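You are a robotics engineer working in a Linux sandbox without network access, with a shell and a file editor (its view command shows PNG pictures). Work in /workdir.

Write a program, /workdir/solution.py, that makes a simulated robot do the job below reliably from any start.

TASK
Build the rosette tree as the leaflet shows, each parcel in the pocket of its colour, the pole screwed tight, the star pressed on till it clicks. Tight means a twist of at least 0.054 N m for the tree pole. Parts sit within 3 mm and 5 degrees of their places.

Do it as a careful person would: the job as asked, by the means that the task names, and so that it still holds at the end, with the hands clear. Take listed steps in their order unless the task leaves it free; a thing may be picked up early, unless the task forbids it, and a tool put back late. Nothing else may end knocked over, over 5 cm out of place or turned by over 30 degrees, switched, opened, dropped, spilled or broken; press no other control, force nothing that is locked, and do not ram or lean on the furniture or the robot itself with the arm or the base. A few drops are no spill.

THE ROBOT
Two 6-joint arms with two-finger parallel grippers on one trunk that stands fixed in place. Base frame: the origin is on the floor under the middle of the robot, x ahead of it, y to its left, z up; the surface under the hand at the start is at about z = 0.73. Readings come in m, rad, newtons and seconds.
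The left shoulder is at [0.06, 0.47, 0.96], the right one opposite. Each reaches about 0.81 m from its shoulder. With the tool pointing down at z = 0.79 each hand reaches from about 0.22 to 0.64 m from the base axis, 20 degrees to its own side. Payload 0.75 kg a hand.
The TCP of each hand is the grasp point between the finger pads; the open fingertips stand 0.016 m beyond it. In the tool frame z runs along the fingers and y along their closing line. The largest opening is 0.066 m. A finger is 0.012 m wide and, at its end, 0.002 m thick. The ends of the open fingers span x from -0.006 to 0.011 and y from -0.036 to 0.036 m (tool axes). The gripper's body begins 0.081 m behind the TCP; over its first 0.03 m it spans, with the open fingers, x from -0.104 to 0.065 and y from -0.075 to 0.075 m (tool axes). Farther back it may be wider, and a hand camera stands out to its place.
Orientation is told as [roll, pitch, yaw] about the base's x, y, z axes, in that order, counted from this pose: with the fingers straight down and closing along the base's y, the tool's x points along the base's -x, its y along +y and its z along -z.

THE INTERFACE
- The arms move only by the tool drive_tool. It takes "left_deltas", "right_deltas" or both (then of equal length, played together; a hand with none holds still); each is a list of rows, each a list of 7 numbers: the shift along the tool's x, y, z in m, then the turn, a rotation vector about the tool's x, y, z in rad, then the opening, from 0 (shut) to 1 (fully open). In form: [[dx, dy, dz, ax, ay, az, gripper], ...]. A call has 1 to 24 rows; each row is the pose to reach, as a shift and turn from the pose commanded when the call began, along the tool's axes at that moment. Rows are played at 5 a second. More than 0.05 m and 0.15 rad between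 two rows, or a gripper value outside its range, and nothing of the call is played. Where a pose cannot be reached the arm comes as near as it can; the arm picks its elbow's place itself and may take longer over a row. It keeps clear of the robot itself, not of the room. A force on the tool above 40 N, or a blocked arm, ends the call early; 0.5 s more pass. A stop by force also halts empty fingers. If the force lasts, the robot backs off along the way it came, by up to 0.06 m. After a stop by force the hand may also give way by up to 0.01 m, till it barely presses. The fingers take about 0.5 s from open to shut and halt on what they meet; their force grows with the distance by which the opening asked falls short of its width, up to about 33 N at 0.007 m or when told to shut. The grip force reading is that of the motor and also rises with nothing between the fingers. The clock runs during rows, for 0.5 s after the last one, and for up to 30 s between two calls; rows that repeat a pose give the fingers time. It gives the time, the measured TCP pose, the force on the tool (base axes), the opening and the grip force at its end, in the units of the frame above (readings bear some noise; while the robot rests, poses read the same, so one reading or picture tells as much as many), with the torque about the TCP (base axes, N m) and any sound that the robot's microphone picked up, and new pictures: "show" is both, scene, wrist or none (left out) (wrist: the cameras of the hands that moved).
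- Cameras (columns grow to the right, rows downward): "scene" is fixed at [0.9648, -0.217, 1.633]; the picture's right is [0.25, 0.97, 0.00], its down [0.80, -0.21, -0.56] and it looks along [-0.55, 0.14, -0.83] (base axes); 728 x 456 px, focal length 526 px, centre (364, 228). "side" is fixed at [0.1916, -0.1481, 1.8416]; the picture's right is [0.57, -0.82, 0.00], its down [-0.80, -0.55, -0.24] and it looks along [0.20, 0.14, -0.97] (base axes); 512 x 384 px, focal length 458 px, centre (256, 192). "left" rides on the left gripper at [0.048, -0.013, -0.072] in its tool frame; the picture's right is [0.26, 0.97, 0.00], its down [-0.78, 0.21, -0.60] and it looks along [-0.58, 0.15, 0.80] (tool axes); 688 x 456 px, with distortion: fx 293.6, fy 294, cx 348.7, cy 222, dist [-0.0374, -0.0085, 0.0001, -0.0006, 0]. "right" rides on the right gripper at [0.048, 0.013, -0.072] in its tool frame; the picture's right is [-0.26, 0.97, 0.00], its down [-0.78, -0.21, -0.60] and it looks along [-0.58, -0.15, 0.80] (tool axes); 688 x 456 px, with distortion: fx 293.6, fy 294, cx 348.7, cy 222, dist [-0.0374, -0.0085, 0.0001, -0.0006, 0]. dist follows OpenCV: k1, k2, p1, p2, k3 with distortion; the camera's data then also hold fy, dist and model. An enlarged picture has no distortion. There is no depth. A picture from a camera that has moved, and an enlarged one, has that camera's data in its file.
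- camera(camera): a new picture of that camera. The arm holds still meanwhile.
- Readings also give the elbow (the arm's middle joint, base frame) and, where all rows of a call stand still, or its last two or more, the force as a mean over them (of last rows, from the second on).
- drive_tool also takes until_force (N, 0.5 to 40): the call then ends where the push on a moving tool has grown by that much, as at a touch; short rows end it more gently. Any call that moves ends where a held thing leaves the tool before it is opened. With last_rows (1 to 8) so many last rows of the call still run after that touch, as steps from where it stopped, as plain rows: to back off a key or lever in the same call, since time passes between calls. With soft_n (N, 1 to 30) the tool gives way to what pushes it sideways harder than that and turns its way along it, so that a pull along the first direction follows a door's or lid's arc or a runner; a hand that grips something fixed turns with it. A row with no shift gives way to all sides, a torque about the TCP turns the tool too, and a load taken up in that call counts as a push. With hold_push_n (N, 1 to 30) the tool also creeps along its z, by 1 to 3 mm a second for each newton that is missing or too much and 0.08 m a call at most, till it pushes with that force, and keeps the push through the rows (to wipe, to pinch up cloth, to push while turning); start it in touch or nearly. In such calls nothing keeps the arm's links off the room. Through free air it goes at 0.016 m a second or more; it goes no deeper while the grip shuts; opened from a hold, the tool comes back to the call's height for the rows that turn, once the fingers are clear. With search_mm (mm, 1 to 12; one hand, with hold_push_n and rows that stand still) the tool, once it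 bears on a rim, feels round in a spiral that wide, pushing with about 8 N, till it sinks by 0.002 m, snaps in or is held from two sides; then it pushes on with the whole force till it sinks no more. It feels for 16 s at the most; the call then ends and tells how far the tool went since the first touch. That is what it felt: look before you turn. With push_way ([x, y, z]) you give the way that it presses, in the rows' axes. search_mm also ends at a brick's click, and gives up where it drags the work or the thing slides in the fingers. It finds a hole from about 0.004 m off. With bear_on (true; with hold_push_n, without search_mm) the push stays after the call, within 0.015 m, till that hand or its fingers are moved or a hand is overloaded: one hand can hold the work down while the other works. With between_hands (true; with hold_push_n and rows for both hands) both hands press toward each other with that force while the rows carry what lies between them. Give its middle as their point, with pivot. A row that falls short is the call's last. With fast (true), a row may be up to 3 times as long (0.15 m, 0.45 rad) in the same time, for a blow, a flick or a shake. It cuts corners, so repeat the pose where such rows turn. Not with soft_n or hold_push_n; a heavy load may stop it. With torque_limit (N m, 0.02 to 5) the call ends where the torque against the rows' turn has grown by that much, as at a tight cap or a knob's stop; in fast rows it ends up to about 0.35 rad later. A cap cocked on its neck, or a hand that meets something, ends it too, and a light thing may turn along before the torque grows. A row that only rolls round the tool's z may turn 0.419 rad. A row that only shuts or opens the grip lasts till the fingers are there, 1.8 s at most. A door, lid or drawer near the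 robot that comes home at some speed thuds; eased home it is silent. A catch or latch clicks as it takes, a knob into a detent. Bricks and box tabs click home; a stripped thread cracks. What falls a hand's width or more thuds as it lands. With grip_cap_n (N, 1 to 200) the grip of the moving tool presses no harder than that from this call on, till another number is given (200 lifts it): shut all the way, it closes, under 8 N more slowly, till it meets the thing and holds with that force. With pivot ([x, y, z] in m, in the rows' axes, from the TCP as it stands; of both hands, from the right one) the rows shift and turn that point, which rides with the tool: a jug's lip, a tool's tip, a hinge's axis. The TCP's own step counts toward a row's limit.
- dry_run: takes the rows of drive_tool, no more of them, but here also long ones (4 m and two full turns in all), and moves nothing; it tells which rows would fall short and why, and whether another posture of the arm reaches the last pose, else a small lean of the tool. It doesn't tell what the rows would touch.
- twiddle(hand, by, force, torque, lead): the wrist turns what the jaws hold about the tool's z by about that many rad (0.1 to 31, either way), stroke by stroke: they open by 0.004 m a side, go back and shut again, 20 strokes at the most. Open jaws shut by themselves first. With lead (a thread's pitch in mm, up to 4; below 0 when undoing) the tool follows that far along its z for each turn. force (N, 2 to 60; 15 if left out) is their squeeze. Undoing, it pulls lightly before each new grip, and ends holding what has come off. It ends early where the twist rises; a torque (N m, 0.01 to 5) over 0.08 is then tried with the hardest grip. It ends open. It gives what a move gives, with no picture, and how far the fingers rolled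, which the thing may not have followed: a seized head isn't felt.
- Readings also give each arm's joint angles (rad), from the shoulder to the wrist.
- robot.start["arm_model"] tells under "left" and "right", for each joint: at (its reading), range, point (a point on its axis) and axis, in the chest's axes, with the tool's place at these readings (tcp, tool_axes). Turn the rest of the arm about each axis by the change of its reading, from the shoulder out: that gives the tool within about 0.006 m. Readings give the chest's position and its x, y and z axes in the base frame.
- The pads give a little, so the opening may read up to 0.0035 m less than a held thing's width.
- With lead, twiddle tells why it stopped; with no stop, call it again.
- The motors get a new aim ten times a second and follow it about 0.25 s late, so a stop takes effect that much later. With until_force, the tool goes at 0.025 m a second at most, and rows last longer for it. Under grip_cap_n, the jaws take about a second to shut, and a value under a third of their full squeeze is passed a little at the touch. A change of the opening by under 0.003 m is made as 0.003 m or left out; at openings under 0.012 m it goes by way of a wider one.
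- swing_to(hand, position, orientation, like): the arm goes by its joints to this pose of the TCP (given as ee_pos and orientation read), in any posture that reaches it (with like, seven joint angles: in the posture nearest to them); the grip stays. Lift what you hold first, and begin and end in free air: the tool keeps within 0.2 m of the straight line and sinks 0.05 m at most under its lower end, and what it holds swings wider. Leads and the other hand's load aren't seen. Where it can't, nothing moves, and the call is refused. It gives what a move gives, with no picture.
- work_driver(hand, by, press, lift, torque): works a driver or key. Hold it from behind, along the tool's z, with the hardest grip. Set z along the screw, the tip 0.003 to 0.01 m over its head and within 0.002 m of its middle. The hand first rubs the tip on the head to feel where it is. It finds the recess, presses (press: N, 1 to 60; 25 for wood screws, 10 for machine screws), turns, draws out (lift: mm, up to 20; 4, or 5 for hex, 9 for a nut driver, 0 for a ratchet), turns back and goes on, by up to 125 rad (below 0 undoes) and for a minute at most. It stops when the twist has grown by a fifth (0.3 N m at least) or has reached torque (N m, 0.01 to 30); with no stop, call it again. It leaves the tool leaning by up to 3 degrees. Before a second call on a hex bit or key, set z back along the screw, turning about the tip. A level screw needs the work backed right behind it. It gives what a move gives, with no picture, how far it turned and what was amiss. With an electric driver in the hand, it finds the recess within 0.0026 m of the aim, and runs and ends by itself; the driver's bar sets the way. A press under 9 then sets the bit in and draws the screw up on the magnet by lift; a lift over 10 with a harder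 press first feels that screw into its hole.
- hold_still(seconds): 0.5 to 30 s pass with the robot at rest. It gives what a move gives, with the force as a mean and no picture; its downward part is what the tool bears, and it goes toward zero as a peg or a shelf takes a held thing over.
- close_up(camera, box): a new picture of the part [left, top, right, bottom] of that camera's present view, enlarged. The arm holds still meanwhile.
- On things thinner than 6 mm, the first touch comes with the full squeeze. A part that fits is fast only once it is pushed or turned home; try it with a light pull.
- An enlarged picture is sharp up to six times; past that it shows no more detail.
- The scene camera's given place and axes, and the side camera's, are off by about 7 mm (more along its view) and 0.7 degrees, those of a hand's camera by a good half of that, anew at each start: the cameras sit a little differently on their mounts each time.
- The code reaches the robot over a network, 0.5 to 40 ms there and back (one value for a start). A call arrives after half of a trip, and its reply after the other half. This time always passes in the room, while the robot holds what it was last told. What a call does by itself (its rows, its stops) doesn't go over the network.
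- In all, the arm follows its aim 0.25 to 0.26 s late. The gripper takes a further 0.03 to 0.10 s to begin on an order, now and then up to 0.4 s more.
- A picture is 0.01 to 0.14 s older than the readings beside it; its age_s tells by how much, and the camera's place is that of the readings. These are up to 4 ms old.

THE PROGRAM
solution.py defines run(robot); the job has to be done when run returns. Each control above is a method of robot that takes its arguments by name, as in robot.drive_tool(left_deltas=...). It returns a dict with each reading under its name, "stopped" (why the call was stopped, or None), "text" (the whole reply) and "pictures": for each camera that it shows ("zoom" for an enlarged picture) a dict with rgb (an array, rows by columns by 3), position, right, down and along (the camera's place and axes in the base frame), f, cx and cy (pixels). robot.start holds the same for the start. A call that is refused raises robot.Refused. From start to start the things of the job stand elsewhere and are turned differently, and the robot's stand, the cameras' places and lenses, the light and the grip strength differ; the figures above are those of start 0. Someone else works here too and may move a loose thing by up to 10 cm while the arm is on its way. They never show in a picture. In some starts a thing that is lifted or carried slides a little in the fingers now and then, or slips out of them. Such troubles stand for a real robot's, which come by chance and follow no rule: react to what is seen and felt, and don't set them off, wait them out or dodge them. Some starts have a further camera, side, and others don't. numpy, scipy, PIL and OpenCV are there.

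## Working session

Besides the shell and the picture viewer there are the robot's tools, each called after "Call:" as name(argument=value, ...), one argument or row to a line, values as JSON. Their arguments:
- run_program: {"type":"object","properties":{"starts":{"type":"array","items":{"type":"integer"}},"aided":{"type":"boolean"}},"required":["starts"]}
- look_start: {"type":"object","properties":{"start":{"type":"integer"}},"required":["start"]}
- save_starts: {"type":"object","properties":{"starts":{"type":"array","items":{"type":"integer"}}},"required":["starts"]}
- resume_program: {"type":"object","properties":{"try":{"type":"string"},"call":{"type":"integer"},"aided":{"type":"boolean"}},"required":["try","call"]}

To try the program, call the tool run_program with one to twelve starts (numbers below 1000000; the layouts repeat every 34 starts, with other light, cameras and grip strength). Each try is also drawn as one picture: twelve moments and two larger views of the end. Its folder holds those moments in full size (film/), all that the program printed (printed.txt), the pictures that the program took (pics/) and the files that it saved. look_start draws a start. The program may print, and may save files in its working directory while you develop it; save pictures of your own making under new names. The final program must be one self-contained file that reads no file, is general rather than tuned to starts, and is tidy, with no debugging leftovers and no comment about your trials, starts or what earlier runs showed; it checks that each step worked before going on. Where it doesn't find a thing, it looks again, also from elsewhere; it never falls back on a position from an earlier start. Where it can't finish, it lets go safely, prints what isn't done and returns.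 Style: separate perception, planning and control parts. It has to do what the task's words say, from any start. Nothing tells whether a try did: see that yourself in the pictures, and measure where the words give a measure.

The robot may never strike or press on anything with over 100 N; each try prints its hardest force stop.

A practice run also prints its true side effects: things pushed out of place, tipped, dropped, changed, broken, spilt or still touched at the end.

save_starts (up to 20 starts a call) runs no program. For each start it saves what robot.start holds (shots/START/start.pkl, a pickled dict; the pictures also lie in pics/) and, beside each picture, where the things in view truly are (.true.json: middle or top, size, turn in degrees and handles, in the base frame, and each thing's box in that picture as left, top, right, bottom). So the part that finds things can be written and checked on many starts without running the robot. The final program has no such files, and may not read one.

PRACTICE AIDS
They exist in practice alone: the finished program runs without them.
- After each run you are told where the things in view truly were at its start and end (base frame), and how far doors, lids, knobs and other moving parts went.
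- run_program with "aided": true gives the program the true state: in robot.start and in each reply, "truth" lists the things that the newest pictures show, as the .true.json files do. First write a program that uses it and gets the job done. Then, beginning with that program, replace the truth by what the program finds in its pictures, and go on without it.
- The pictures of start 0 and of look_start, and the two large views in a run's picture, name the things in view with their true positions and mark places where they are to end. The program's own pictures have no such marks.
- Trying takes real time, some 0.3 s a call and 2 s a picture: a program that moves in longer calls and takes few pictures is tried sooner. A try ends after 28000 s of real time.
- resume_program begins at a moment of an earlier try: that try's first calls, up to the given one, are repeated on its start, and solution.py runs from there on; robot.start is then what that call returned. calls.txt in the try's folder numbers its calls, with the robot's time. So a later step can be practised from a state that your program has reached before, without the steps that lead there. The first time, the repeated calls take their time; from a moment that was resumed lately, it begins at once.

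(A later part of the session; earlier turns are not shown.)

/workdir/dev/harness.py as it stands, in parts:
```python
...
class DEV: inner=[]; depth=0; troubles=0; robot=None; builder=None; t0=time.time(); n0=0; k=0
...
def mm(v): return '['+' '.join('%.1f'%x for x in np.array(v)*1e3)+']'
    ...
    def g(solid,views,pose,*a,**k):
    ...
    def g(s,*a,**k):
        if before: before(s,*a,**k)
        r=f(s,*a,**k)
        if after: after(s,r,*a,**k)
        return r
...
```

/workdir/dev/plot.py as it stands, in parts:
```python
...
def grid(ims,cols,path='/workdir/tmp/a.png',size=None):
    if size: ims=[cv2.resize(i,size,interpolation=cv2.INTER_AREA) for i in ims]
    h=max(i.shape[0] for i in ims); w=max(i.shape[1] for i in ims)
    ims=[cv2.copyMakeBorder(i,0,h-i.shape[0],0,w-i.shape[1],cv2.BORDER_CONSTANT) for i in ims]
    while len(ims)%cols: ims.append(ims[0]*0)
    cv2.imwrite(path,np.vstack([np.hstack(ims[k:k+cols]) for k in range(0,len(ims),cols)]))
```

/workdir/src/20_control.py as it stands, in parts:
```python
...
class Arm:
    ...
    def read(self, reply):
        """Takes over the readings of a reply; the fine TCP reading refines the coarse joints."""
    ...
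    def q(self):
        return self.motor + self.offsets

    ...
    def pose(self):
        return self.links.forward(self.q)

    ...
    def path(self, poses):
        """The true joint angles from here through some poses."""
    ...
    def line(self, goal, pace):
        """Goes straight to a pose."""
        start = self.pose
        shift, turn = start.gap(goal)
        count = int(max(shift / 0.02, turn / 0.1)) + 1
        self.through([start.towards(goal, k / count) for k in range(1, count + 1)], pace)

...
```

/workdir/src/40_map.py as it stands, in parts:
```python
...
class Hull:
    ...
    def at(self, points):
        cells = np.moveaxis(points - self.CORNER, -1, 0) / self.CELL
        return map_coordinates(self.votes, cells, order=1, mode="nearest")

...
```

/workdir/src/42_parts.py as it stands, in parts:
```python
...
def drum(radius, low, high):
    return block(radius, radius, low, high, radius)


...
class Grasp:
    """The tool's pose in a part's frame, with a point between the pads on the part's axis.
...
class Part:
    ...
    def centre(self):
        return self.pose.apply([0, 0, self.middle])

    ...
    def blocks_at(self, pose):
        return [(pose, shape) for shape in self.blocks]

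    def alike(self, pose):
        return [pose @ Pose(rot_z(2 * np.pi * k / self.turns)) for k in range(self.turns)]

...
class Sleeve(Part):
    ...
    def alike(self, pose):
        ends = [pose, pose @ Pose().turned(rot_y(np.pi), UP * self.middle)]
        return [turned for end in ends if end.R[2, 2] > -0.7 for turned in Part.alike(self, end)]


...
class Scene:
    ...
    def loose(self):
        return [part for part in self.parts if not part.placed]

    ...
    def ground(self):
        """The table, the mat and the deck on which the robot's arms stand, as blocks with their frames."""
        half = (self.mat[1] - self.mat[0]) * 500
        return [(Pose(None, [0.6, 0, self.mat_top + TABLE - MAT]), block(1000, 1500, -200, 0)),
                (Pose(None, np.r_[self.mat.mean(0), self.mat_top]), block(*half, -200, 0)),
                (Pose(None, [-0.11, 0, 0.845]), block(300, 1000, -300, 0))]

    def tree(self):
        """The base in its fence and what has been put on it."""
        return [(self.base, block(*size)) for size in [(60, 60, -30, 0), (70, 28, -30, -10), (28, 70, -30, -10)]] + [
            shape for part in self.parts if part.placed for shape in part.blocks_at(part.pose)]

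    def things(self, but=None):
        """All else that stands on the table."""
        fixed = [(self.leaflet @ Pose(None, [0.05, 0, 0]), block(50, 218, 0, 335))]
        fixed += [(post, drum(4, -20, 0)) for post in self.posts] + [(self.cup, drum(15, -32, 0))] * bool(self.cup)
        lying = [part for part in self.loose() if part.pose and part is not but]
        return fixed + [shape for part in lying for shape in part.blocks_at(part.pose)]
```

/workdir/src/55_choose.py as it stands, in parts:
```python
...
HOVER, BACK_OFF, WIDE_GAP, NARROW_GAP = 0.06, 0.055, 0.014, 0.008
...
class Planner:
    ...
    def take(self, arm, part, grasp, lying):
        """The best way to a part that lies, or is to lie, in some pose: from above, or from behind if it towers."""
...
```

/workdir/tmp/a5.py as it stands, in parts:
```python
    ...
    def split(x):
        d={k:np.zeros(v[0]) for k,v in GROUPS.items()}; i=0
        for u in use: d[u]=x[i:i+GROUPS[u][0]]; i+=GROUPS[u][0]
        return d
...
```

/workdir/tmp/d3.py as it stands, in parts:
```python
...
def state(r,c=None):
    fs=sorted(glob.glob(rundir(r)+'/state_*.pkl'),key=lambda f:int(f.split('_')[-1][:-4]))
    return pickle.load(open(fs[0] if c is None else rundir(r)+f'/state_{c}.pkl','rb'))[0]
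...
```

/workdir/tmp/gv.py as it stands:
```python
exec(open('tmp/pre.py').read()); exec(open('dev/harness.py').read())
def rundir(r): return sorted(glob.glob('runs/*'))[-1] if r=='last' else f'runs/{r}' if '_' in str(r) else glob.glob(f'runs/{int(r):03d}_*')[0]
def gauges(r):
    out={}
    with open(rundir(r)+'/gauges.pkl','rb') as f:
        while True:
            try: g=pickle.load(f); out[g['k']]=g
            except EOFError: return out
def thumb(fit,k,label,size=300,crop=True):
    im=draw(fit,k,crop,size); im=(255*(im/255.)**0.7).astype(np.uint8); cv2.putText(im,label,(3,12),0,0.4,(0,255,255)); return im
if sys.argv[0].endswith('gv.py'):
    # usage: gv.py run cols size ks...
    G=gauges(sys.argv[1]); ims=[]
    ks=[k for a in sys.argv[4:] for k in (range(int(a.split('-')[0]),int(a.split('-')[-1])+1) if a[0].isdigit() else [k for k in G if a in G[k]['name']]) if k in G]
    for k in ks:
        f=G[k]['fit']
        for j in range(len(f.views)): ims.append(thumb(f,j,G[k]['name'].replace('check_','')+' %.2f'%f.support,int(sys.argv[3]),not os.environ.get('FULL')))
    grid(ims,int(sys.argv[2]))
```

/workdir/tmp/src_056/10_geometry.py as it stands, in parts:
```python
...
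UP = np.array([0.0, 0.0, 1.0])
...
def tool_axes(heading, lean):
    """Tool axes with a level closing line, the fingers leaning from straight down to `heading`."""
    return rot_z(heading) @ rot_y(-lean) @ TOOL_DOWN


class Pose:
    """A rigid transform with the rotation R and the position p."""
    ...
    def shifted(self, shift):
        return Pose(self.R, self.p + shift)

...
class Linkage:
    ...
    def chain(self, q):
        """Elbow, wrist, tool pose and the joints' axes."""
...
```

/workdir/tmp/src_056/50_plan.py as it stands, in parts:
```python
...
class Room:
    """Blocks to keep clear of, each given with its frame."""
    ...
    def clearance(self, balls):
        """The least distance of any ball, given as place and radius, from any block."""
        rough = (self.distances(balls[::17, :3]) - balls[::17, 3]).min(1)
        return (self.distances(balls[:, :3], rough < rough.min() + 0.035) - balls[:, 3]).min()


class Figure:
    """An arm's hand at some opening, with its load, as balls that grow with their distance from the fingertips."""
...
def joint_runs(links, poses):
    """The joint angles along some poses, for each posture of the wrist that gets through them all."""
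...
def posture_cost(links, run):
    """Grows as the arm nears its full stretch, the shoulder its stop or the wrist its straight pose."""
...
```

View /workdir/tmp/a.png

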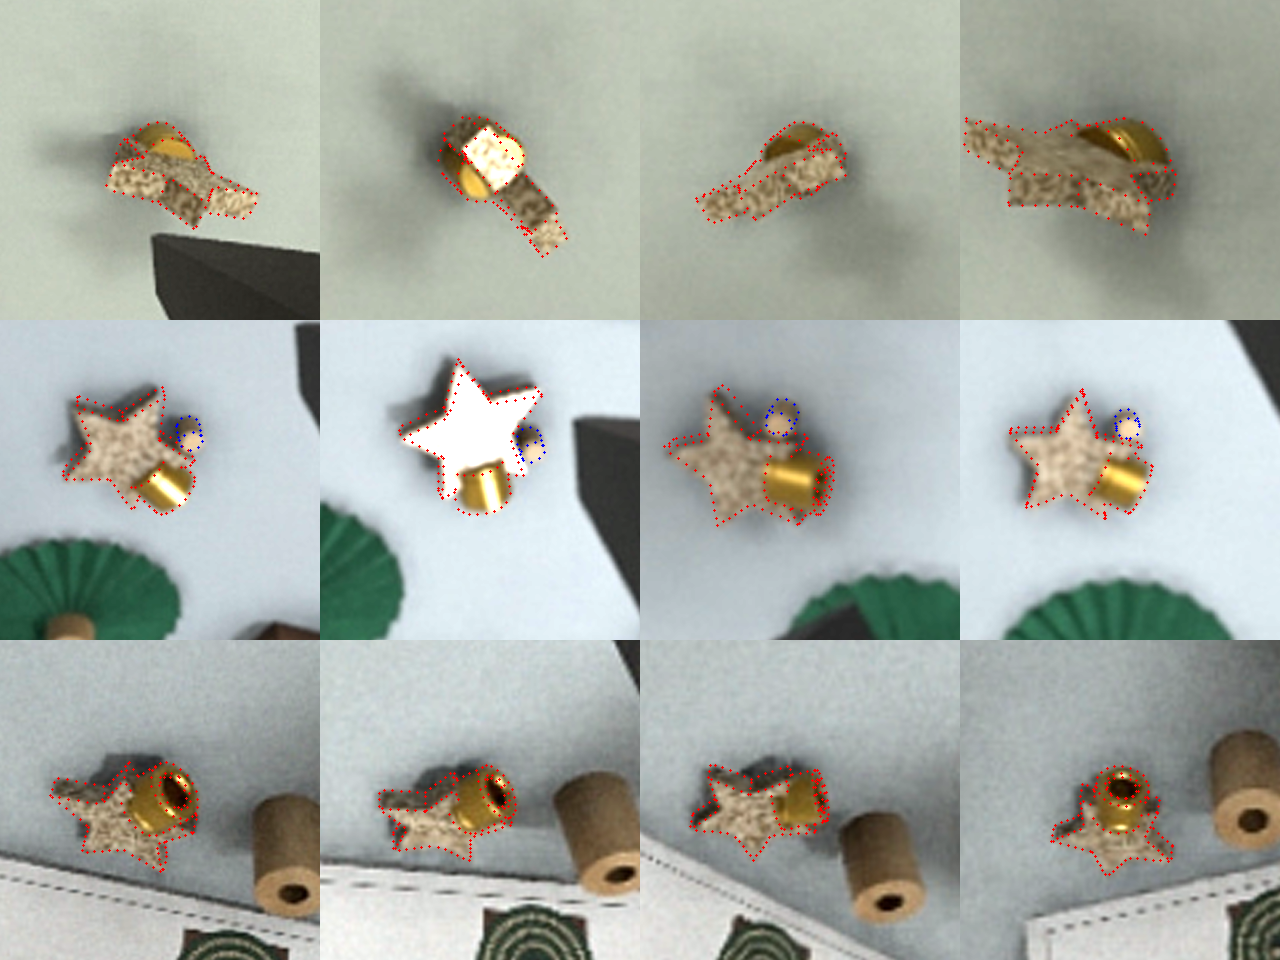

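```bash
cd /workdir && cat tmp/pre.py | head -30; cat src/52_sights.py; cat > tmp/pl.py <<'E'
exec(open('tmp/d3.py').read())
def load(r,c=None):
    cs=sorted(int(f.split('_')[-1][:-4]) for f in glob.glob(rundir(r)+'/state_*.pkl')); return state(r,c or cs[-1])
def takes(b,part,n=8):
    T=[(t.cost,a.side,g.lean,g.exact,k,t.opening) for a in b.arms.values() for k,g in enumerate(part.grasps) if (t:=b.planner.take(a,part,g,part.pose))]
    return ['%.1f %s l%.2f %s #%d o%.0f'%(c,s[0],l,'E' if e else 'n',k,o*1e3) for c,s,l,e,k,o in sorted(T)[:n]]
if sys.argv[0].endswith('pl.py'):
  for r,c in [('063_start25',1395),('063_start26',None),('063_start23',None)]:
    b=load(r,c); st=b.scene.parts[-1]; print(r,'leaflet',mm(b.scene.leaflet.p),b.scene.leaflet.R[:,2].round(2),takes(b,st))
  for c in (94,222):
    b=load('063_start20',c); p=max((p for p in b.scene.parts[:4] if not p.placed),key=lambda p:p.centre[0]); print(20,c,mm(b.scene.leaflet.p),b.scene.leaflet.R[:,2].round(2),mm(p.centre),takes(b,p))
E
python3 tmp/pl.py
```

```text
import glob
for f in sorted(glob.glob('/workdir/src/*.py')): exec(open(f).read())
exec(open('/workdir/dev/devtools.py').read())
exec(open('/workdir/dev/plot.py').read())
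import json
class FakeRobot:
    def __init__(s,i): s.start=pickle.load(open(f'/workdir/shots/{i}/start.pkl','rb'))
def ortho(v,origin,ex,ey,xr,yr,s=4000,step=0.01,gain=1.0,grid_on=True):
    xs=np.arange(xr[0],xr[1],1/s); ys=np.arange(yr[0],yr[1],1/s)
    P=np.array(origin)+xs[None,:,None]*np.array(ex)+ys[:,None,None]*np.array(ey)
    px=v.project(P).astype(np.float32)
    im=cv2.remap(v.rgb[...,::-1],px[...,0],px[...,1],cv2.INTER_CUBIC)
    if gain!=1: im=(255*(im/255.)**(1/gain)).astype(np.uint8)
    im=np.ascontiguousarray(im)
    if grid_on:
        ov=im.copy()
        for x in np.arange(np.ceil(xr[0]/step),xr[1]/step):
            c=int(round((x*step-xr[0])*s)); cv2.line(ov,(c,0),(c,im.shape[0]),(0,255,255) if x else (0,0,255),1)
        for y in np.arange(np.ceil(yr[0]/step),yr[1]/step):
            c=int(round((y*step-yr[0])*s)); cv2.line(ov,(0,c),(im.shape[1],c),(0,255,255) if y else (0,0,255),1)
        im=cv2.addWeighted(im,0.65,ov,0.35,0)
        for x in np.arange(np.ceil(xr[0]/step),xr[1]/step): cv2.putText(im,'%g'%round(x*step*1e3,1),(int((x*step-xr[0])*s)-8,10),0,0.35,(255,255,255))
        for y in np.arange(np.ceil(yr[0]/step),yr[1]/step): cv2.putText(im,'%g'%round(y*step*1e3,1),(0,int((y*step-yr[0])*s)+3),0,0.35,(255,255,255))
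    return im
def tri(vs,pxs):
    A=np.zeros((3,3)); b=np.zeros(3)
    for v,p in zip(vs,pxs):
        r=v.rays([p])[0]; M=np.eye(3)-np.outer(r,r); A+=M; b+=M@v.pose.p
    X=np.linalg.solve(A,b); return X,[np.linalg.norm(v.project(X)-p).round(1) for v,p in zip(vs,pxs)]
def circ(v,pxs,z):
# =============================================================================================
# Planning: where to look from
# =============================================================================================

SURVEY = [(0.30, 0.42, 1.02, 0.0, -0.25), (0.42, 0.54, 0.98, -0.2, 0.0), (0.54, 0.42, 1.06, 0.1, 0.0),
          (0.42, 0.42, 0.98, 0.5, 0.0), (0.42, 0.30, 0.92, 1.1, 0.3), (0.35, 0.25, 0.87, 0.6, 0.2),
          (0.23, 0.30, 0.98, 0.0, -0.3), (0.33, 0.22, 0.98, 0.2, -0.2), (0.28, 0.00, 0.93, 0.9, 0.1),
          (0.36, 0.05, 0.95, 0.1, 0.15), (0.40, 0.12, 0.90, 0.9, 0.6), (0.40, 0.20, 1.02, 0.2, 0.8),
          (0.50, 0.20, 1.07, 0.3, 0.1), (0.50, 0.10, 1.07, 0.7, 0.4), (0.58, 0.32, 1.07, 0.4, 0.15)]
PARKED = (0.25, 0.5, 1.1, 0.0, 0.3)


def posture(arm, x, outward, z, inward, lean):
    """An arm's joints for a pose that is given for either side alike."""
    side = np.sign(arm.links.shoulder[1])
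    return arm.links.inverse(Pose(tool_axes(-side * inward, lean), [x, side * outward, z]))


def survey_postures(arm, count):
    """The postures of an arm's survey; they are different ones each time."""
    change = np.array([0.025, 0.04, 0.02, 0.25, 0.1]) * np.sin(count * np.array([2.0, 1.3, 0.5, 4.4, 3.6]))
    postures = [posture(arm, *(stop + change)) for stop in SURVEY]
    return [q for q in postures if q is not None and arm.links.within_limits(q)]


def poses_around(tool, backs, sides, ups):
    """A tool's pose, shifted by millimetres away from where its camera looks, sideways and up."""
    side = tool.R[:, 1]
    axes = np.array([np.cross(UP, side), side, UP]) / 1000
    return [tool.shifted(np.array(shift) @ axes) for shift in itertools.product(backs, sides, ups)]


def poses_facing(arm, point, leans=(0.45, 0.75, 1.0)):
    """Tool poses that point at a place from some way off, on an arm's side of it."""
    headings = math.atan2(*(point - arm.links.shoulder)[1::-1]) + np.linspace(-1.25, 1.25, 11)
    return [backed_off(Pose(tool_axes(heading, lean), point), distance)
            for heading, lean, distance in itertools.product(headings, leans, (0.07, 0.12, 0.18, 0.25, 0.32))]


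def insight(arm, tool, targets, screens):
    """What a picture taken at a tool pose would tell about the targets' place, as an information matrix."""
    camera, screens = arm.camera_at(tool), [*screens, (fingers(arm.width), tool)]
    outlines = [pose.apply(solid.outline(pose.inverse().apply(camera.pose.p), 0.003)[0]) for solid, pose in targets]
    shown = np.prod([in_sight(camera, points, screens, 15).sum() / max(len(points), 10) for points in outlines])
    if not shown:
        return np.zeros((3, 3))
    ray = np.concatenate(outlines).mean(0) - camera.pose.p
    return shown ** (3 / len(targets)) * (np.eye(3) - np.outer(unit(ray), unit(ray))) / (np.linalg.norm(ray) + 0.2) ** 2


def vantages(arm, room, tools, near, targets, screens, last=None):
    """The joints for the two tool poses that together show some targets, each a solid with its pose, best.

    With a `last` pose from which it will be seen in any case, only one more is chosen, which is `near` if none is free.
    Places that have been tried again and again are shunned.
    """
    figure, options = Figure(arm, arm.width), []
    for tool in tools:
        q = arm.links.inverse(tool, near)
        if q is not None and arm.links.within_limits(q) and (cost := posture_cost(arm.links, q[None])) < 6:
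            told = insight(arm, tool, targets, screens)
            if np.trace(told) > 0.8 and room.clearance(figure.at(q)) > 0.01:
                visits = sum(math.exp(-(np.linalg.norm(tool.p - place) / 0.08) ** 2) for place in arm.visits)
                options.append((told / (1 + cost + 3 * max(0, visits - 1.2)), [q]))
    if last:
        pairs = itertools.product(options, [(insight(arm, last, targets, screens), [])])
    else:
        pairs = itertools.combinations(options, 2)
    best = max(pairs, key=lambda pair: np.linalg.eigvalsh(pair[0][0] + pair[1][0])[0], default=None)
    if not best and not last:
        raise Trouble(f"the {arm.side} arm finds no place to look from")
    return best[0][1] + best[1][1] if best else [near]
063_start25 leaflet [707.1 -4.0 739.0] [0.5  0.   0.87] ['8.8 r l1.57 n #8 o43', '10.4 r l1.40 n #2 o37', '13.8 r l1.15 n #14 o43', '14.5 r l1.57 E #9 o43', '15.4 r l1.40 E #3 o43', '15.9 r l1.15 E #15 o43', '16.0 r l1.40 E #0 o43', '16.6 r l1.57 E #6 o43']
063_start26 leaflet [605.9 37.9 739.0] [ 0.5  -0.    0.87] []
063_start23 leaflet [651.3 -8.0 739.0] [0.5  0.   0.87] []
20 94 [661.2 -3.9 739.0] [0.5  0.   0.86] [621.9 -16.3 750.3] ['42.1 r l0.80 n #68 o49', '43.1 r l0.80 n #75 o49', '44.9 r l0.80 n #82 o49', '46.8 r l0.80 n #66 o45', '46.9 r l0.80 n #73 o45', '47.8 r l0.80 n #80 o45', '48.1 r l0.95 n #85 o43', '48.2 r l0.95 n #92 o43']
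20 222 [661.2 -3.9 739.0] [0.5  0.   0.86] [621.9 -16.3 750.3] ['42.1 r l0.80 n #68 o49', '43.1 r l0.80 n #75 o49', '44.9 r l0.80 n #82 o49', '46.8 r l0.80 n #66 o45', '46.9 r l0.80 n #73 o45', '47.8 r l0.80 n #80 o45', '48.2 r l0.95 n #92 o43', '49.2 r l0.95 n #94 o45']
```

View /workdir/runs/063_start20/film.png

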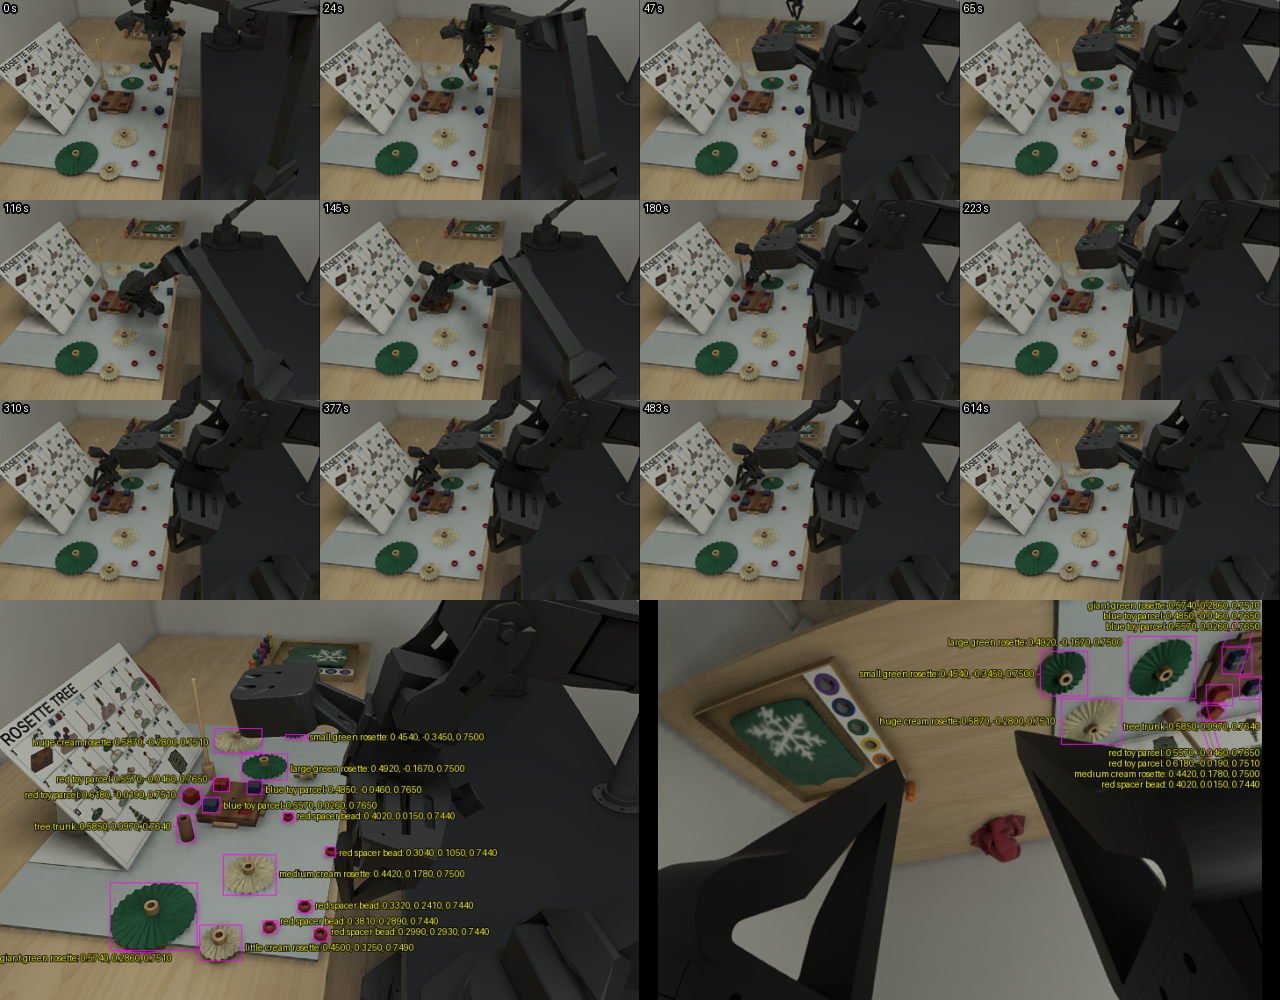

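```bash
cd /workdir && cat > tmp/pl2.py <<'E'
exec(open('tmp/pl.py').read())
b=load('063_start20',94); S=b.scene; p=max(S.parts[:4],key=lambda p:p.centre[0])
print('base',mm(S.base.p),'cup',mm(S.cup.p),[(q.name,mm(q.centre)) for q in S.parts if q.centre[0]>0.53 and abs(q.centre[1])<0.2])
def why(b,arm,part,g,gap=WIDE_GAP):
    S=b.scene; tools=[pose@g.pose for pose in part.alike(part.pose)]; out=[]
    obs={'ground':S.ground(),'tree':S.tree(),'leaflet':S.things()[:1],'cup':[(S.cup,drum(15,-32,0))],**{'post':[(q,drum(4,-20,0))] for q in S.posts},**{q.name+str(i):q.blocks_at(q.pose) for i,q in enumerate(S.loose()) if q.pose}}
    for t in tools:
        for J in joint_runs(arm.links,[t.shifted(UP*HOVER*s) for s in (1,.35,0)]):
            pc=posture_cost(arm.links,J); F=Figure(arm,g.width+gap)
            cl={k:min(Room(v).clearance(F.at(q)) for q in J) for k,v in obs.items()}
            if pc<25: out.append('h%.0f pc%.1f '%(np.degrees(math.atan2(t.R[1,2],t.R[0,2])),pc)+' '.join('%s:%.0f'%(k,v*1e3) for k,v in cl.items() if v<0.004))
    return out
if sys.argv[0].endswith('pl2.py'):
  for arm in b.arms.values():
    for lean in (0.6,0.7,0.8,0.95,1.1,1.2):
        for pad,depth in ((10,2),):
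          for skew in (-0.5,-0.3,0,0.3,0.5):
            o=why(b,arm,p,Grasp(0,26,lean,(4,pad),-depth,skew=skew))
            if o: print(arm.side,lean,skew,o)
E
python3 tmp/pl2.py
```

```text
base [526.2 -7.5 760.1] cup [612.5 -107.6 770.1] [('red parcel', '[621.9 -16.3 750.3]'), ('wood pole', '[612.5 -107.6 755.4]'), ('brown trunk', '[589.2 98.5 762.4]')]
right 0.8 -0.5 ['h36 pc2.0 wood pole4:-4']
right 0.8 -0.3 ['h47 pc2.5 wood pole4:-5', 'h47 pc3.3 wood pole4:-5']
right 0.95 -0.3 ['h47 pc2.5 tree:2 wood pole4:-5', 'h47 pc3.0 tree:2 wood pole4:-5']
right 1.1 -0.3 ['h47 pc2.6 ground:2 tree:-8 cup:-5 wood pole4:-5', 'h47 pc2.9 ground:2 tree:-8 cup:-5 wood pole4:-5']
right 1.2 -0.5 ['h36 pc1.8 ground:-8 tree:-16 cup:-1 wood pole4:-3']
right 1.2 -0.3 ['h47 pc1.7 ground:-8 tree:-10 cup:-9 wood pole4:-5', 'h47 pc2.3 ground:-8 tree:-10 cup:-9 wood pole4:-5']
```

```bash
cd /workdir && cat > tmp/pl3.py <<'E'
exec(open('tmp/pl2.py').read())
for arm in b.arms.values():
  for lean in (0.65,0.8,0.95,1.1,1.2,1.4):
    row=[]
    for h in np.radians([20,30,40,50,60,70])*(1 if arm.side=='right' else -1):
        t=Pose(tool_axes(h,lean),p.pose.p)@Pose(None,-np.array([0.004,0.001,0.010]))
        Js=list(joint_runs(arm.links,[t.shifted(UP*HOVER*s) for s in (1,.35,0)]))
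        if not Js: row.append('      -       '); continue
        J=Js[0]; st=np.linalg.norm(np.array([arm.links.chain(q)[1] for q in J])-arm.links.shoulder,axis=1).max()
        row.append('%.3f/%.2f/%4.1f'%(st,np.abs(J[:,4]).min()*(np.ptp(np.sign(J[:,4]))==0),min(99,posture_cost(arm.links,J))))
    print(arm.side[0],lean,*row)
print(arm.links.limits)
E
python3 tmp/pl3.py; sed -n 75,147p src/10_geometry.py
```

```text
base [526.2 -7.5 760.1] cup [612.5 -107.6 770.1] [('red parcel', '[621.9 -16.3 750.3]'), ('wood pole', '[612.5 -107.6 755.4]'), ('brown trunk', '[589.2 98.5 762.4]')]
l 0.65       -              -              -              -              -              -       
l 0.8       -              -              -              -              -              -       
l 0.95       -              -              -              -              -              -       
l 1.1       -              -              -              -              -              -       
l 1.2       -              -              -              -              -              -       
l 1.4       -              -              -              -              -              -       
r 0.65       -              -              -              -              -              -       
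r 0.8       -        0.579/0.41/ 2.1 0.577/0.37/ 1.7 0.580/0.44/ 2.7       -              -       
r 0.95 0.570/0.39/ 1.8 0.561/0.20/ 2.4 0.559/0.09/99.0 0.563/0.24/ 1.9 0.573/0.44/ 2.8       -       
r 1.1 0.559/0.39/ 1.8 0.549/0.19/ 2.5 0.546/0.09/99.0 0.551/0.24/ 2.0 0.563/0.43/ 2.6       -       
r 1.2 0.555/0.44/ 2.6 0.544/0.30/ 1.5 0.541/0.25/ 1.8 0.546/0.32/ 1.5 0.559/0.48/ 3.9       -       
r 1.4       -              -              -              -              -              -       
[[-2.9543  2.9543]
 [-1.7151  1.1967]
 [ 0.1349  3.0067]
 [-2.9543  2.9543]
 [-1.7326  2.0991]
 [-2.9543  2.9543]]
        return Pose(rotation @ self.R, rotation @ (self.p - centre) + centre)

    def gap(self, other):
        """Distance and angle to another pose."""
        cosine = (np.sum(self.R * other.R) - 1) / 2
        return np.linalg.norm(self.p - other.p), math.acos(min(1.0, max(-1.0, cosine)))

    def towards(self, other, part):
        turn = rot_exp(part * rot_log(self.R.T @ other.R))
        return Pose(self.R @ turn, self.p + part * (other.p - self.p))


class Linkage:
    """One arm's kinematics. Joints: waist, shoulder, elbow, forearm roll, wrist pitch, roll."""

    JOINTS = [0, 1, 3, 4, 5, 6]

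    def __init__(self, model, chest):
        points = np.array(model["point"])[self.JOINTS]
        axes = np.array(model["axis"])[self.JOINTS]
        forearm, hand = points[4] - points[2], np.array(model["tcp"]) - points[4]
        self.signs = np.sign([axes[0, 2], 1, 1, axes[3] @ forearm, 1, axes[5] @ hand])
        at = self.from_readings(model["at"])
        self.shoulder = points[1] + np.round(chest, 2)
        self.upper = (rot_z(at[0]) @ rot_y(at[1])).T @ (points[2] - points[1]) * [1, 0, 1]
        self.forearm, self.hand = np.linalg.norm(forearm), np.linalg.norm(hand)
        self.limits = np.sort(np.array(model["range"])[self.JOINTS] * self.signs[:, None]) + [0.1, -0.1]
        self.limits[1, 1] += 0.075

    def from_readings(self, angles):
        return np.array(angles)[self.JOINTS] * self.signs

    def to_readings(self, q):
        return np.insert(q * self.signs, 2, 0.0).tolist()

    def within_limits(self, q):
        return bool(((q > self.limits[:, 0]) & (q < self.limits[:, 1])).all())

    def chain(self, q):
        """Elbow, wrist, tool pose and the joints' axes."""
        waist = rot_z(q[0])
        fore = waist @ rot_y(q[1] + q[2])
        rolled = fore @ rot_z(q[3])
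        R = rolled @ rot_y(q[4]) @ rot_z(q[5])
        elbow = self.shoulder + waist @ rot_y(q[1]) @ self.upper
        wrist = elbow + self.forearm * fore[:, 2]
        axes = np.array([UP, waist[:, 1], waist[:, 1], fore[:, 2], rolled[:, 1], R[:, 2]])
        return elbow, wrist, Pose(R, wrist + self.hand * R[:, 2]), axes

    def forward(self, q):
        return self.chain(q)[2]

    def jacobian(self, q):
        elbow, wrist, tool, axes = self.chain(q)
        origins = np.array([self.shoulder, self.shoulder, elbow, wrist, wrist, wrist])
        return np.vstack([np.cross(axes, tool.p - origins).T, axes.T])

    def inverse(self, pose, near=None):
        """Joint angles for a pose, with the wrist posture nearest to `near`; None if too far."""
        x, y, z = pose.p - self.hand * pose.R[:, 2] - self.shoulder
        upper, crook = math.hypot(self.upper[0], self.upper[2]), math.atan2(*self.upper[::2])
        cosine = (x * x + y * y + z * z - upper ** 2 - self.forearm ** 2) / (2 * upper * self.forearm)
        if abs(cosine) >= 1:
            return None
        bend = math.acos(cosine)
        rise = math.atan2(self.forearm * math.sin(bend), upper + self.forearm * cosine)
        arm = [math.atan2(y, x), math.atan2(math.hypot(x, y), z) - rise - crook, bend + crook]
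        rest = (rot_z(arm[0]) @ rot_y(arm[1] + arm[2])).T @ pose.R
        roll, pitch = math.atan2(rest[1, 2], rest[0, 2]), math.acos(min(1.0, max(-1.0, rest[2, 2])))
        if abs(wrap(roll - (0.0 if near is None else near[3]))) > np.pi / 2:
            roll, pitch = wrap(roll + np.pi), -pitch
        last = (rot_z(roll) @ rot_y(pitch)).T @ rest
        return np.array(arm + [roll, pitch, math.atan2(last[1, 0], last[0, 0])])
```

```bash
cd /workdir && cat > tmp/pl3.py <<'E'
exec(open('tmp/pl2.py').read())
arm=b.arms['right']
for pad,depth in ((10,6),(10,2),(14,4),(17,9)):
  for lean in (0.8,0.87,0.95,1.03,1.1):
    for skew in (-0.9,-0.785,-0.7,-0.6):
        o=why(b,arm,p,Grasp(0,26/(1+0.7*abs(skew))*(abs(np.cos(skew))+abs(np.sin(skew))),lean,(4,pad),-depth,skew=skew),0.008)
        if o: print(pad,depth,lean,skew,o[:1])
E
python3 tmp/pl3.py
```

```text
base [526.2 -7.5 760.1] cup [612.5 -107.6 770.1] [('red parcel', '[621.9 -16.3 750.3]'), ('wood pole', '[612.5 -107.6 755.4]'), ('brown trunk', '[589.2 98.5 762.4]')]
10 6 0.8 -0.7 ['h24 pc4.8 tree:4 red parcel3:4 wood pole4:-4']
10 6 0.8 -0.6 ['h30 pc3.0 tree:3 wood pole4:-8']
10 6 0.87 -0.785 ['h20 pc4.4 tree:-1 wood pole4:1']
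10 6 0.87 -0.7 ['h24 pc2.5 tree:-1 wood pole4:-3']
10 6 0.87 -0.6 ['h30 pc2.0 tree:-1 wood pole4:-8']
10 6 0.95 -0.785 ['h20 pc2.8 tree:-9 wood pole4:1']
10 6 0.95 -0.7 ['h24 pc2.0 tree:-9 wood pole4:-3']
10 6 0.95 -0.6 ['h30 pc2.7 tree:-9 wood pole4:-8']
10 6 1.03 -0.785 ['h20 pc2.5 tree:-17']
10 6 1.03 -0.7 ['h24 pc2.1 tree:-17 wood pole4:-2']
10 6 1.03 -0.6 ['h30 pc3.0 tree:-17 wood pole4:-4']
10 6 1.1 -0.785 ['h20 pc2.9 ground:-2 tree:-17']
10 6 1.1 -0.7 ['h24 pc2.1 ground:-2 tree:-17 wood pole4:2']
10 6 1.1 -0.6 ['h30 pc2.7 ground:-2 tree:-17 wood pole4:-7']
10 2 0.8 -0.7 ['h24 pc4.0 red parcel3:4 wood pole4:-3']
10 2 0.8 -0.6 ['h30 pc2.4 wood pole4:-8']
10 2 0.87 -0.785 ['h20 pc3.6 tree:3 wood pole4:1']
10 2 0.87 -0.7 ['h24 pc1.9 tree:3 wood pole4:-3']
10 2 0.87 -0.6 ['h30 pc1.7 tree:3 wood pole4:-7']
10 2 0.95 -0.785 ['h20 pc2.2 tree:-5 wood pole4:1']
10 2 0.95 -0.7 ['h24 pc1.6 tree:-5 wood pole4:-3']
10 2 0.95 -0.6 ['h30 pc2.5 tree:-5 wood pole4:-8']
10 2 1.03 -0.785 ['h20 pc1.9 tree:-13']
10 2 1.03 -0.7 ['h24 pc1.7 tree:-13 wood pole4:-2']
10 2 1.03 -0.6 ['h30 pc2.9 tree:-13 wood pole4:-4']
10 2 1.1 -0.785 ['h20 pc2.2 ground:2 tree:-16']
10 2 1.1 -0.7 ['h24 pc1.7 ground:2 tree:-16 wood pole4:2']
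10 2 1.1 -0.6 ['h30 pc2.6 ground:2 tree:-16 wood pole4:-7']
14 4 0.8 -0.785 ['h20 pc5.0 wood pole4:1']
14 4 0.8 -0.7 ['h24 pc2.5 wood pole4:-3']
14 4 0.8 -0.6 ['h30 pc1.4 wood pole4:-8']
14 4 0.87 -0.785 ['h20 pc2.2 tree:3 wood pole4:0']
14 4 0.87 -0.7 ['h24 pc1.2 tree:4 wood pole4:-3']
14 4 0.87 -0.6 ['h30 pc1.4 tree:4 wood pole4:-7']
14 4 0.95 -0.785 ['h20 pc1.3 tree:-5 wood pole4:3']
14 4 0.95 -0.7 ['h24 pc1.3 tree:-5 wood pole4:-3']
14 4 0.95 -0.6 ['h30 pc2.5 tree:-5 wood pole4:-8']
14 4 1.03 -0.9 ['h13 pc4.1 tree:-13']
14 4 1.03 -0.785 ['h20 pc1.2 tree:-13']
14 4 1.03 -0.7 ['h24 pc1.4 tree:-13 wood pole4:0']
14 4 1.03 -0.6 ['h30 pc2.9 tree:-13 wood pole4:-8']
14 4 1.1 -0.785 ['h20 pc1.4 ground:1 tree:-16 red parcel3:4']
14 4 1.1 -0.7 ['h24 pc1.3 ground:1 tree:-16']
14 4 1.1 -0.6 ['h30 pc2.4 ground:1 tree:-16 wood pole4:-4']
17 9 0.8 -0.785 ['h20 pc4.3 wood pole4:1']
17 9 0.8 -0.7 ['h24 pc2.1 wood pole4:-3']
17 9 0.8 -0.6 ['h30 pc1.2 tree:3 wood pole4:-7']
17 9 0.87 -0.785 ['h20 pc2.0 tree:0 wood pole4:1']
17 9 0.87 -0.7 ['h24 pc1.1 tree:0 wood pole4:-2']
17 9 0.87 -0.6 ['h30 pc1.4 tree:0 wood pole4:-8']
17 9 0.95 -0.9 ['h13 pc4.5 tree:-8']
17 9 0.95 -0.785 ['h20 pc1.2 tree:-8']
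17 9 0.95 -0.7 ['h24 pc1.3 tree:-8 wood pole4:-2']
17 9 0.95 -0.6 ['h30 pc2.6 tree:-8 wood pole4:-5']
17 9 1.03 -0.9 ['h13 pc3.9 tree:-17']
17 9 1.03 -0.785 ['h20 pc1.2 tree:-17']
17 9 1.03 -0.7 ['h24 pc1.4 tree:-17 wood pole4:3']
17 9 1.03 -0.6 ['h30 pc2.9 tree:-17 wood pole4:-6']
17 9 1.1 -0.785 ['h20 pc1.4 ground:-2 tree:-17']
17 9 1.1 -0.7 ['h24 pc1.3 ground:-2 tree:-17']
17 9 1.1 -0.6 ['h30 pc2.3 ground:-2 tree:-17 wood pole4:-1']
```

```bash
cd /workdir && cat > tmp/lay.py <<'E'
exec(open('tmp/d3.py').read())
L={}
for d in sorted(glob.glob('runs/0[3-6]*')):
    r=d.split('/')[1]; st=int(r.split('start')[1])
    fs=sorted(glob.glob(d+'/state_*.pkl'),key=lambda f:int(f.split('_')[-1][:-4]))
    if not fs: continue
    try: s=pickle.load(open(fs[0],'rb'))[0].scene
    except Exception as e: continue
    if all(p.pose and not p.placed for p in s.parts) and s.cup: L[st%34]=s
for k in range(34):
    if k not in L and os.path.exists(f'tmp/scene_{k}.pkl'): L[k]=pickle.load(open(f'tmp/scene_{k}.pkl','rb'))
print(sorted(L)); pickle.dump(L,open('tmp/layouts.pkl','wb'))
im=np.full((700,1200,3),255,np.uint8)
col={'parcel':(255,0,0),'bead':(0,0,255),'star':(0,190,255),'trunk':(0,60,120),'pole':(0,0,0),'rosette':(0,160,0)}
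def px(p): return int(600-p[1]*1200),int(300-p[0]*1200)
for k,s in L.items():
    for p in s.parts:
        d=p.centre-s.base.p; cv2.circle(im,px(d),4 if p.kind!='star' else 7,col[p.kind],-1)
        if p.kind=='rosette': cv2.putText(im,p.size[:2],px(d),0,0.3,(0,0,0))
        if p.kind=='star': cv2.putText(im,str(k),px(d),0,0.4,(0,0,0)); cv2.line(im,px(d),px(d+p.pose.R[:,2]*0.02),(0,120,255),1)
    print(k,'base',s.base.p[:2].round(2),'posts',[(p.p-s.base.p)[:2].round(3) for p in s.posts],'star',(s.parts[-1].centre-s.base.p)[:2].round(3),end=' | ' if k%2==0 else '\n')
cv2.rectangle(im,px([.06,.06]),px([-.06,-.06]),(0,0,0)); cv2.line(im,px([.135,.215]),px([.135,-.215]),(0,0,0)); cv2.imwrite('tmp/a.png',im)
E
python3 tmp/lay.py
```

```text
[0, 1, 2, 3, 4, 5, 6, 7, 8, 9, 10, 11, 12, 13, 14, 15, 16, 17, 18, 19, 20, 21, 22, 23, 24, 25, 26, 27, 28, 29]
0 base [ 0.52 -0.06] posts [array([-0.15 , -0.161])] star [ 0.032 -0.158] | 1 base [ 0.47 -0.11] posts [array([-0.149, -0.161])] star [ 0.065 -0.194]
4 base [ 0.47 -0.16] posts [] star [-0.198 -0.168] | 5 base [ 0.47 -0.07] posts [array([-0.153, -0.158])] star [-0.211 -0.092]
11 base [ 0.52 -0.01] posts [] star [-0.186 -0.14 ]
3 base [ 0.52 -0.01] posts [array([-0.149, -0.16 ])] star [-0.181 -0.139]
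18 base [0.57 0.04] posts [array([-0.151, -0.159])] star [-0.111 -0.197] | 2 base [ 0.52 -0.01] posts [] star [-0.112 -0.165] | 6 base [ 0.53 -0.16] posts [array([-0.148, -0.161])] star [-0.214 -0.194] | 7 base [ 0.52 -0.21] posts [array([-0.149, -0.16 ])] star [-0.216 -0.06 ]
9 base [ 0.48 -0.06] posts [array([-0.149, -0.16 ])] star [-0.188 -0.141]
10 base [ 0.47 -0.06] posts [array([-0.151, -0.16 ])] star [-0.201 -0.104] | 12 base [ 0.52 -0.11] posts [array([-0.152, -0.159])] star [-0.131 -0.141] | 13 base [ 0.52 -0.11] posts [array([-0.149, -0.16 ])] star [-0.15  -0.219]
14 base [ 0.53 -0.01] posts [array([-0.151, -0.158])] star [-0.137 -0.201] | 8 base [ 0.52 -0.01] posts [array([-0.149, -0.161])] star [-0.105 -0.206] | 15 base [ 0.52 -0.06] posts [array([-0.15 , -0.159])] star [-0.11  -0.168]
16 base [ 0.48 -0.06] posts [array([-0.149, -0.159])] star [ 0.067 -0.14 ] | 17 base [ 0.52 -0.11] posts [array([-0.152, -0.157])] star [-0.174 -0.163]
19 base [ 0.52 -0.01] posts [array([-0.151, -0.159])] star [-0.128 -0.123]
20 base [ 0.53 -0.01] posts [array([-0.15 , -0.159])] star [-0.149 -0.128] | 21 base [ 0.52 -0.01] posts [array([-0.149, -0.16 ])] star [-0.113 -0.121]
22 base [ 0.52 -0.01] posts [array([-0.151, -0.159])] star [-0.177 -0.146] | 23 base [ 0.52 -0.01] posts [] star [-0.149 -0.161]
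24 base [ 0.52 -0.01] posts [array([-0.149, -0.16 ])] star [-0.187 -0.052] | 25 base [ 0.57 -0.01] posts [array([-0.149, -0.16 ])] star [-0.13  -0.163]
26 base [0.47 0.04] posts [array([-0.15, -0.16])] star [ 0.082 -0.149] | 27 base [ 0.52 -0.01] posts [array([-0.15 , -0.158])] star [-0.128 -0.123]
28 base [ 0.53 -0.  ] posts [array([-0.149, -0.161])] star [-0.106 -0.017] | 29 base [ 0.57 -0.01] posts [array([-0.15 , -0.159])] star [-0.176 -0.134]
```

View /workdir/tmp/a.png

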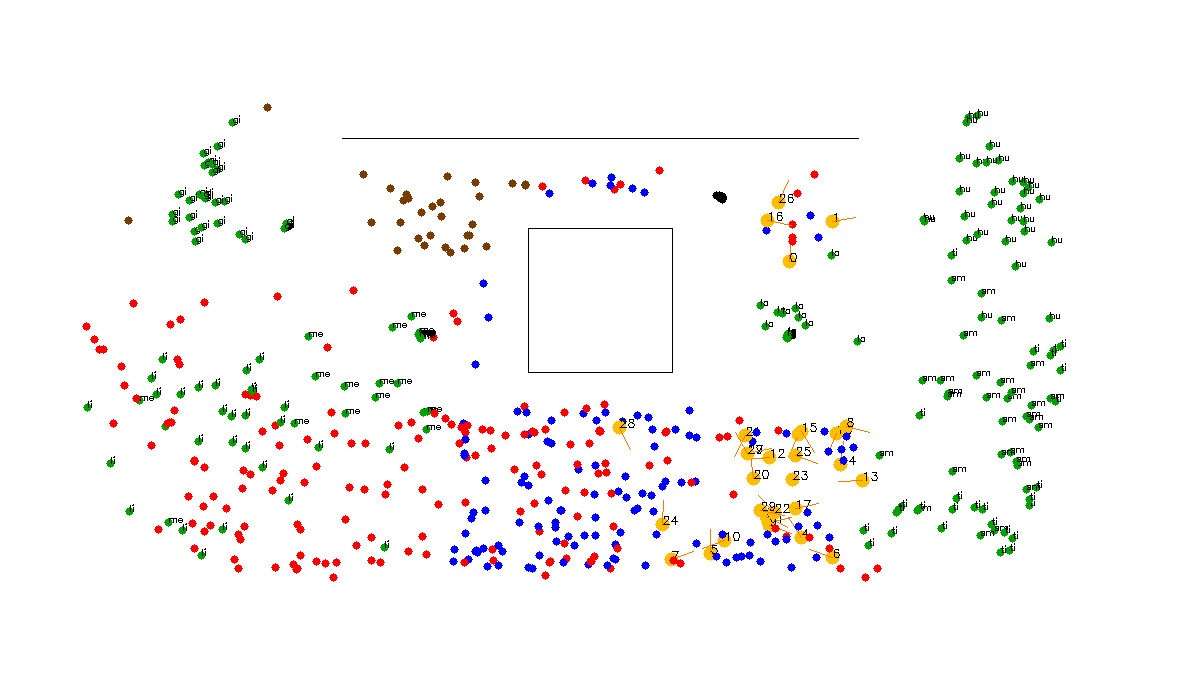

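```bash
cd /workdir && grep -v -E "tinted" runs/063_start25/log.txt | sed -n '/^#1395/,$p' | cut -c1-130 | grep -v -E "step" | head -40; python3 - <<'E'
exec(open('tmp/d3.py').read())
G=gauges('063_start25'); ks=[k for k in G if k>=202]; ims=[]
for k in ks[1::2]:
    f=G[k]['fit']; ims.append(thumb(f,len(f.views)-1,G[k]['name'],330,False))
grid(ims,3)
E
```

```text
#1395 2593s    g201 check_lying tiny_green_rosette n1 sup 0.78 d [0.8 1.5 -1.3] [0.4 -0.6 0.9]
#1395 2594s ERRAND gold star right lean 1.57 cost 14.7 at [443.9 -170.4 751.6] 
#1401 2601s    g202 check_lying gold_star n1 sup 0.72 d [1.4 -2.6 -0.9] [-0.4 -1.0 -0.0]
#1406 2615s    g203 check_lying gold_star n2 sup 0.78 d [0.1 -0.1 0.1] [0.4 0.4 -0.0]
#1414 2679s TROUBLE the right arm did not get there: stopped in row 2 (right hand): the force on the tool passed its limit at 42 N
#1414 2679s RECOVER
#1415 2683s ERRAND gold star right lean 1.57 cost 19.8 at [445.4 -173.0 750.8] 
#1419 2691s    g204 check_lying gold_star n1 sup 0.69 d [0.3 -0.0 -0.0] [-0.3 -0.2 -0.2]
#1424 2710s    g205 check_lying gold_star n2 sup 0.74 d [-0.0 -0.1 0.1] [0.5 0.3 0.0]
#1429 2755s TROUBLE the right arm did not get there: stopped in row 2 (right hand): the force on the tool passed its limit at 42 N
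#1429 2755s RECOVER
#1430 2760s ERRAND gold star right lean 1.4 cost 23.2 at [445.7 -173.1 750.8] 
#1434 2765s    g206 check_lying gold_star n1 sup 0.77 d [-0.3 -0.2 -0.6] [0.1 0.1 0.2]
#1439 2788s    g207 check_lying gold_star n2 sup 0.67 d [0.3 0.3 0.8] [0.6 0.5 -0.8]
#1443 2872s TROUBLE the right arm did not get there: stopped in row 2 (right hand): the force on the tool passed its limit at 40 N
#1443 2872s RECOVER
#1444 2878s ERRAND gold star right lean 1.57 cost 22.7 at [445.6 -173.0 751.0] spot [392.5 -250.6 754.2]
#1448 2887s    g208 check_lying gold_star n1 sup 0.71 d [-0.3 3.4 0.1] [0.1 -0.9 -2.3]
#1453 2906s    g209 check_lying gold_star n2 sup 0.72 d [-0.1 -0.3 0.0] [-1.0 0.6 -0.1]
#1456 2929s TROUBLE the right arm did not get there: stopped in row 2 (right hand): the force on the tool passed its limit at 40 N
#1456 2929s RECOVER
#1457 2933s ERRAND gold star right lean 1.4 cost 20.7 at [444.9 -169.8 751.2] 
#1461 2938s    g210 check_lying gold_star n1 sup 0.75 d [0.4 -3.4 -1.0] [0.2 -0.3 0.2]
#1466 2957s    g211 check_lying gold_star n2 sup 0.75 d [0.3 0.2 0.9] [0.4 -0.2 -0.1]
#1473 3021s TROUBLE the right arm did not get there: stopped in row 2 (right hand): the force on the tool passed its limit at 48 N
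#1476 3027s END rss 286
```

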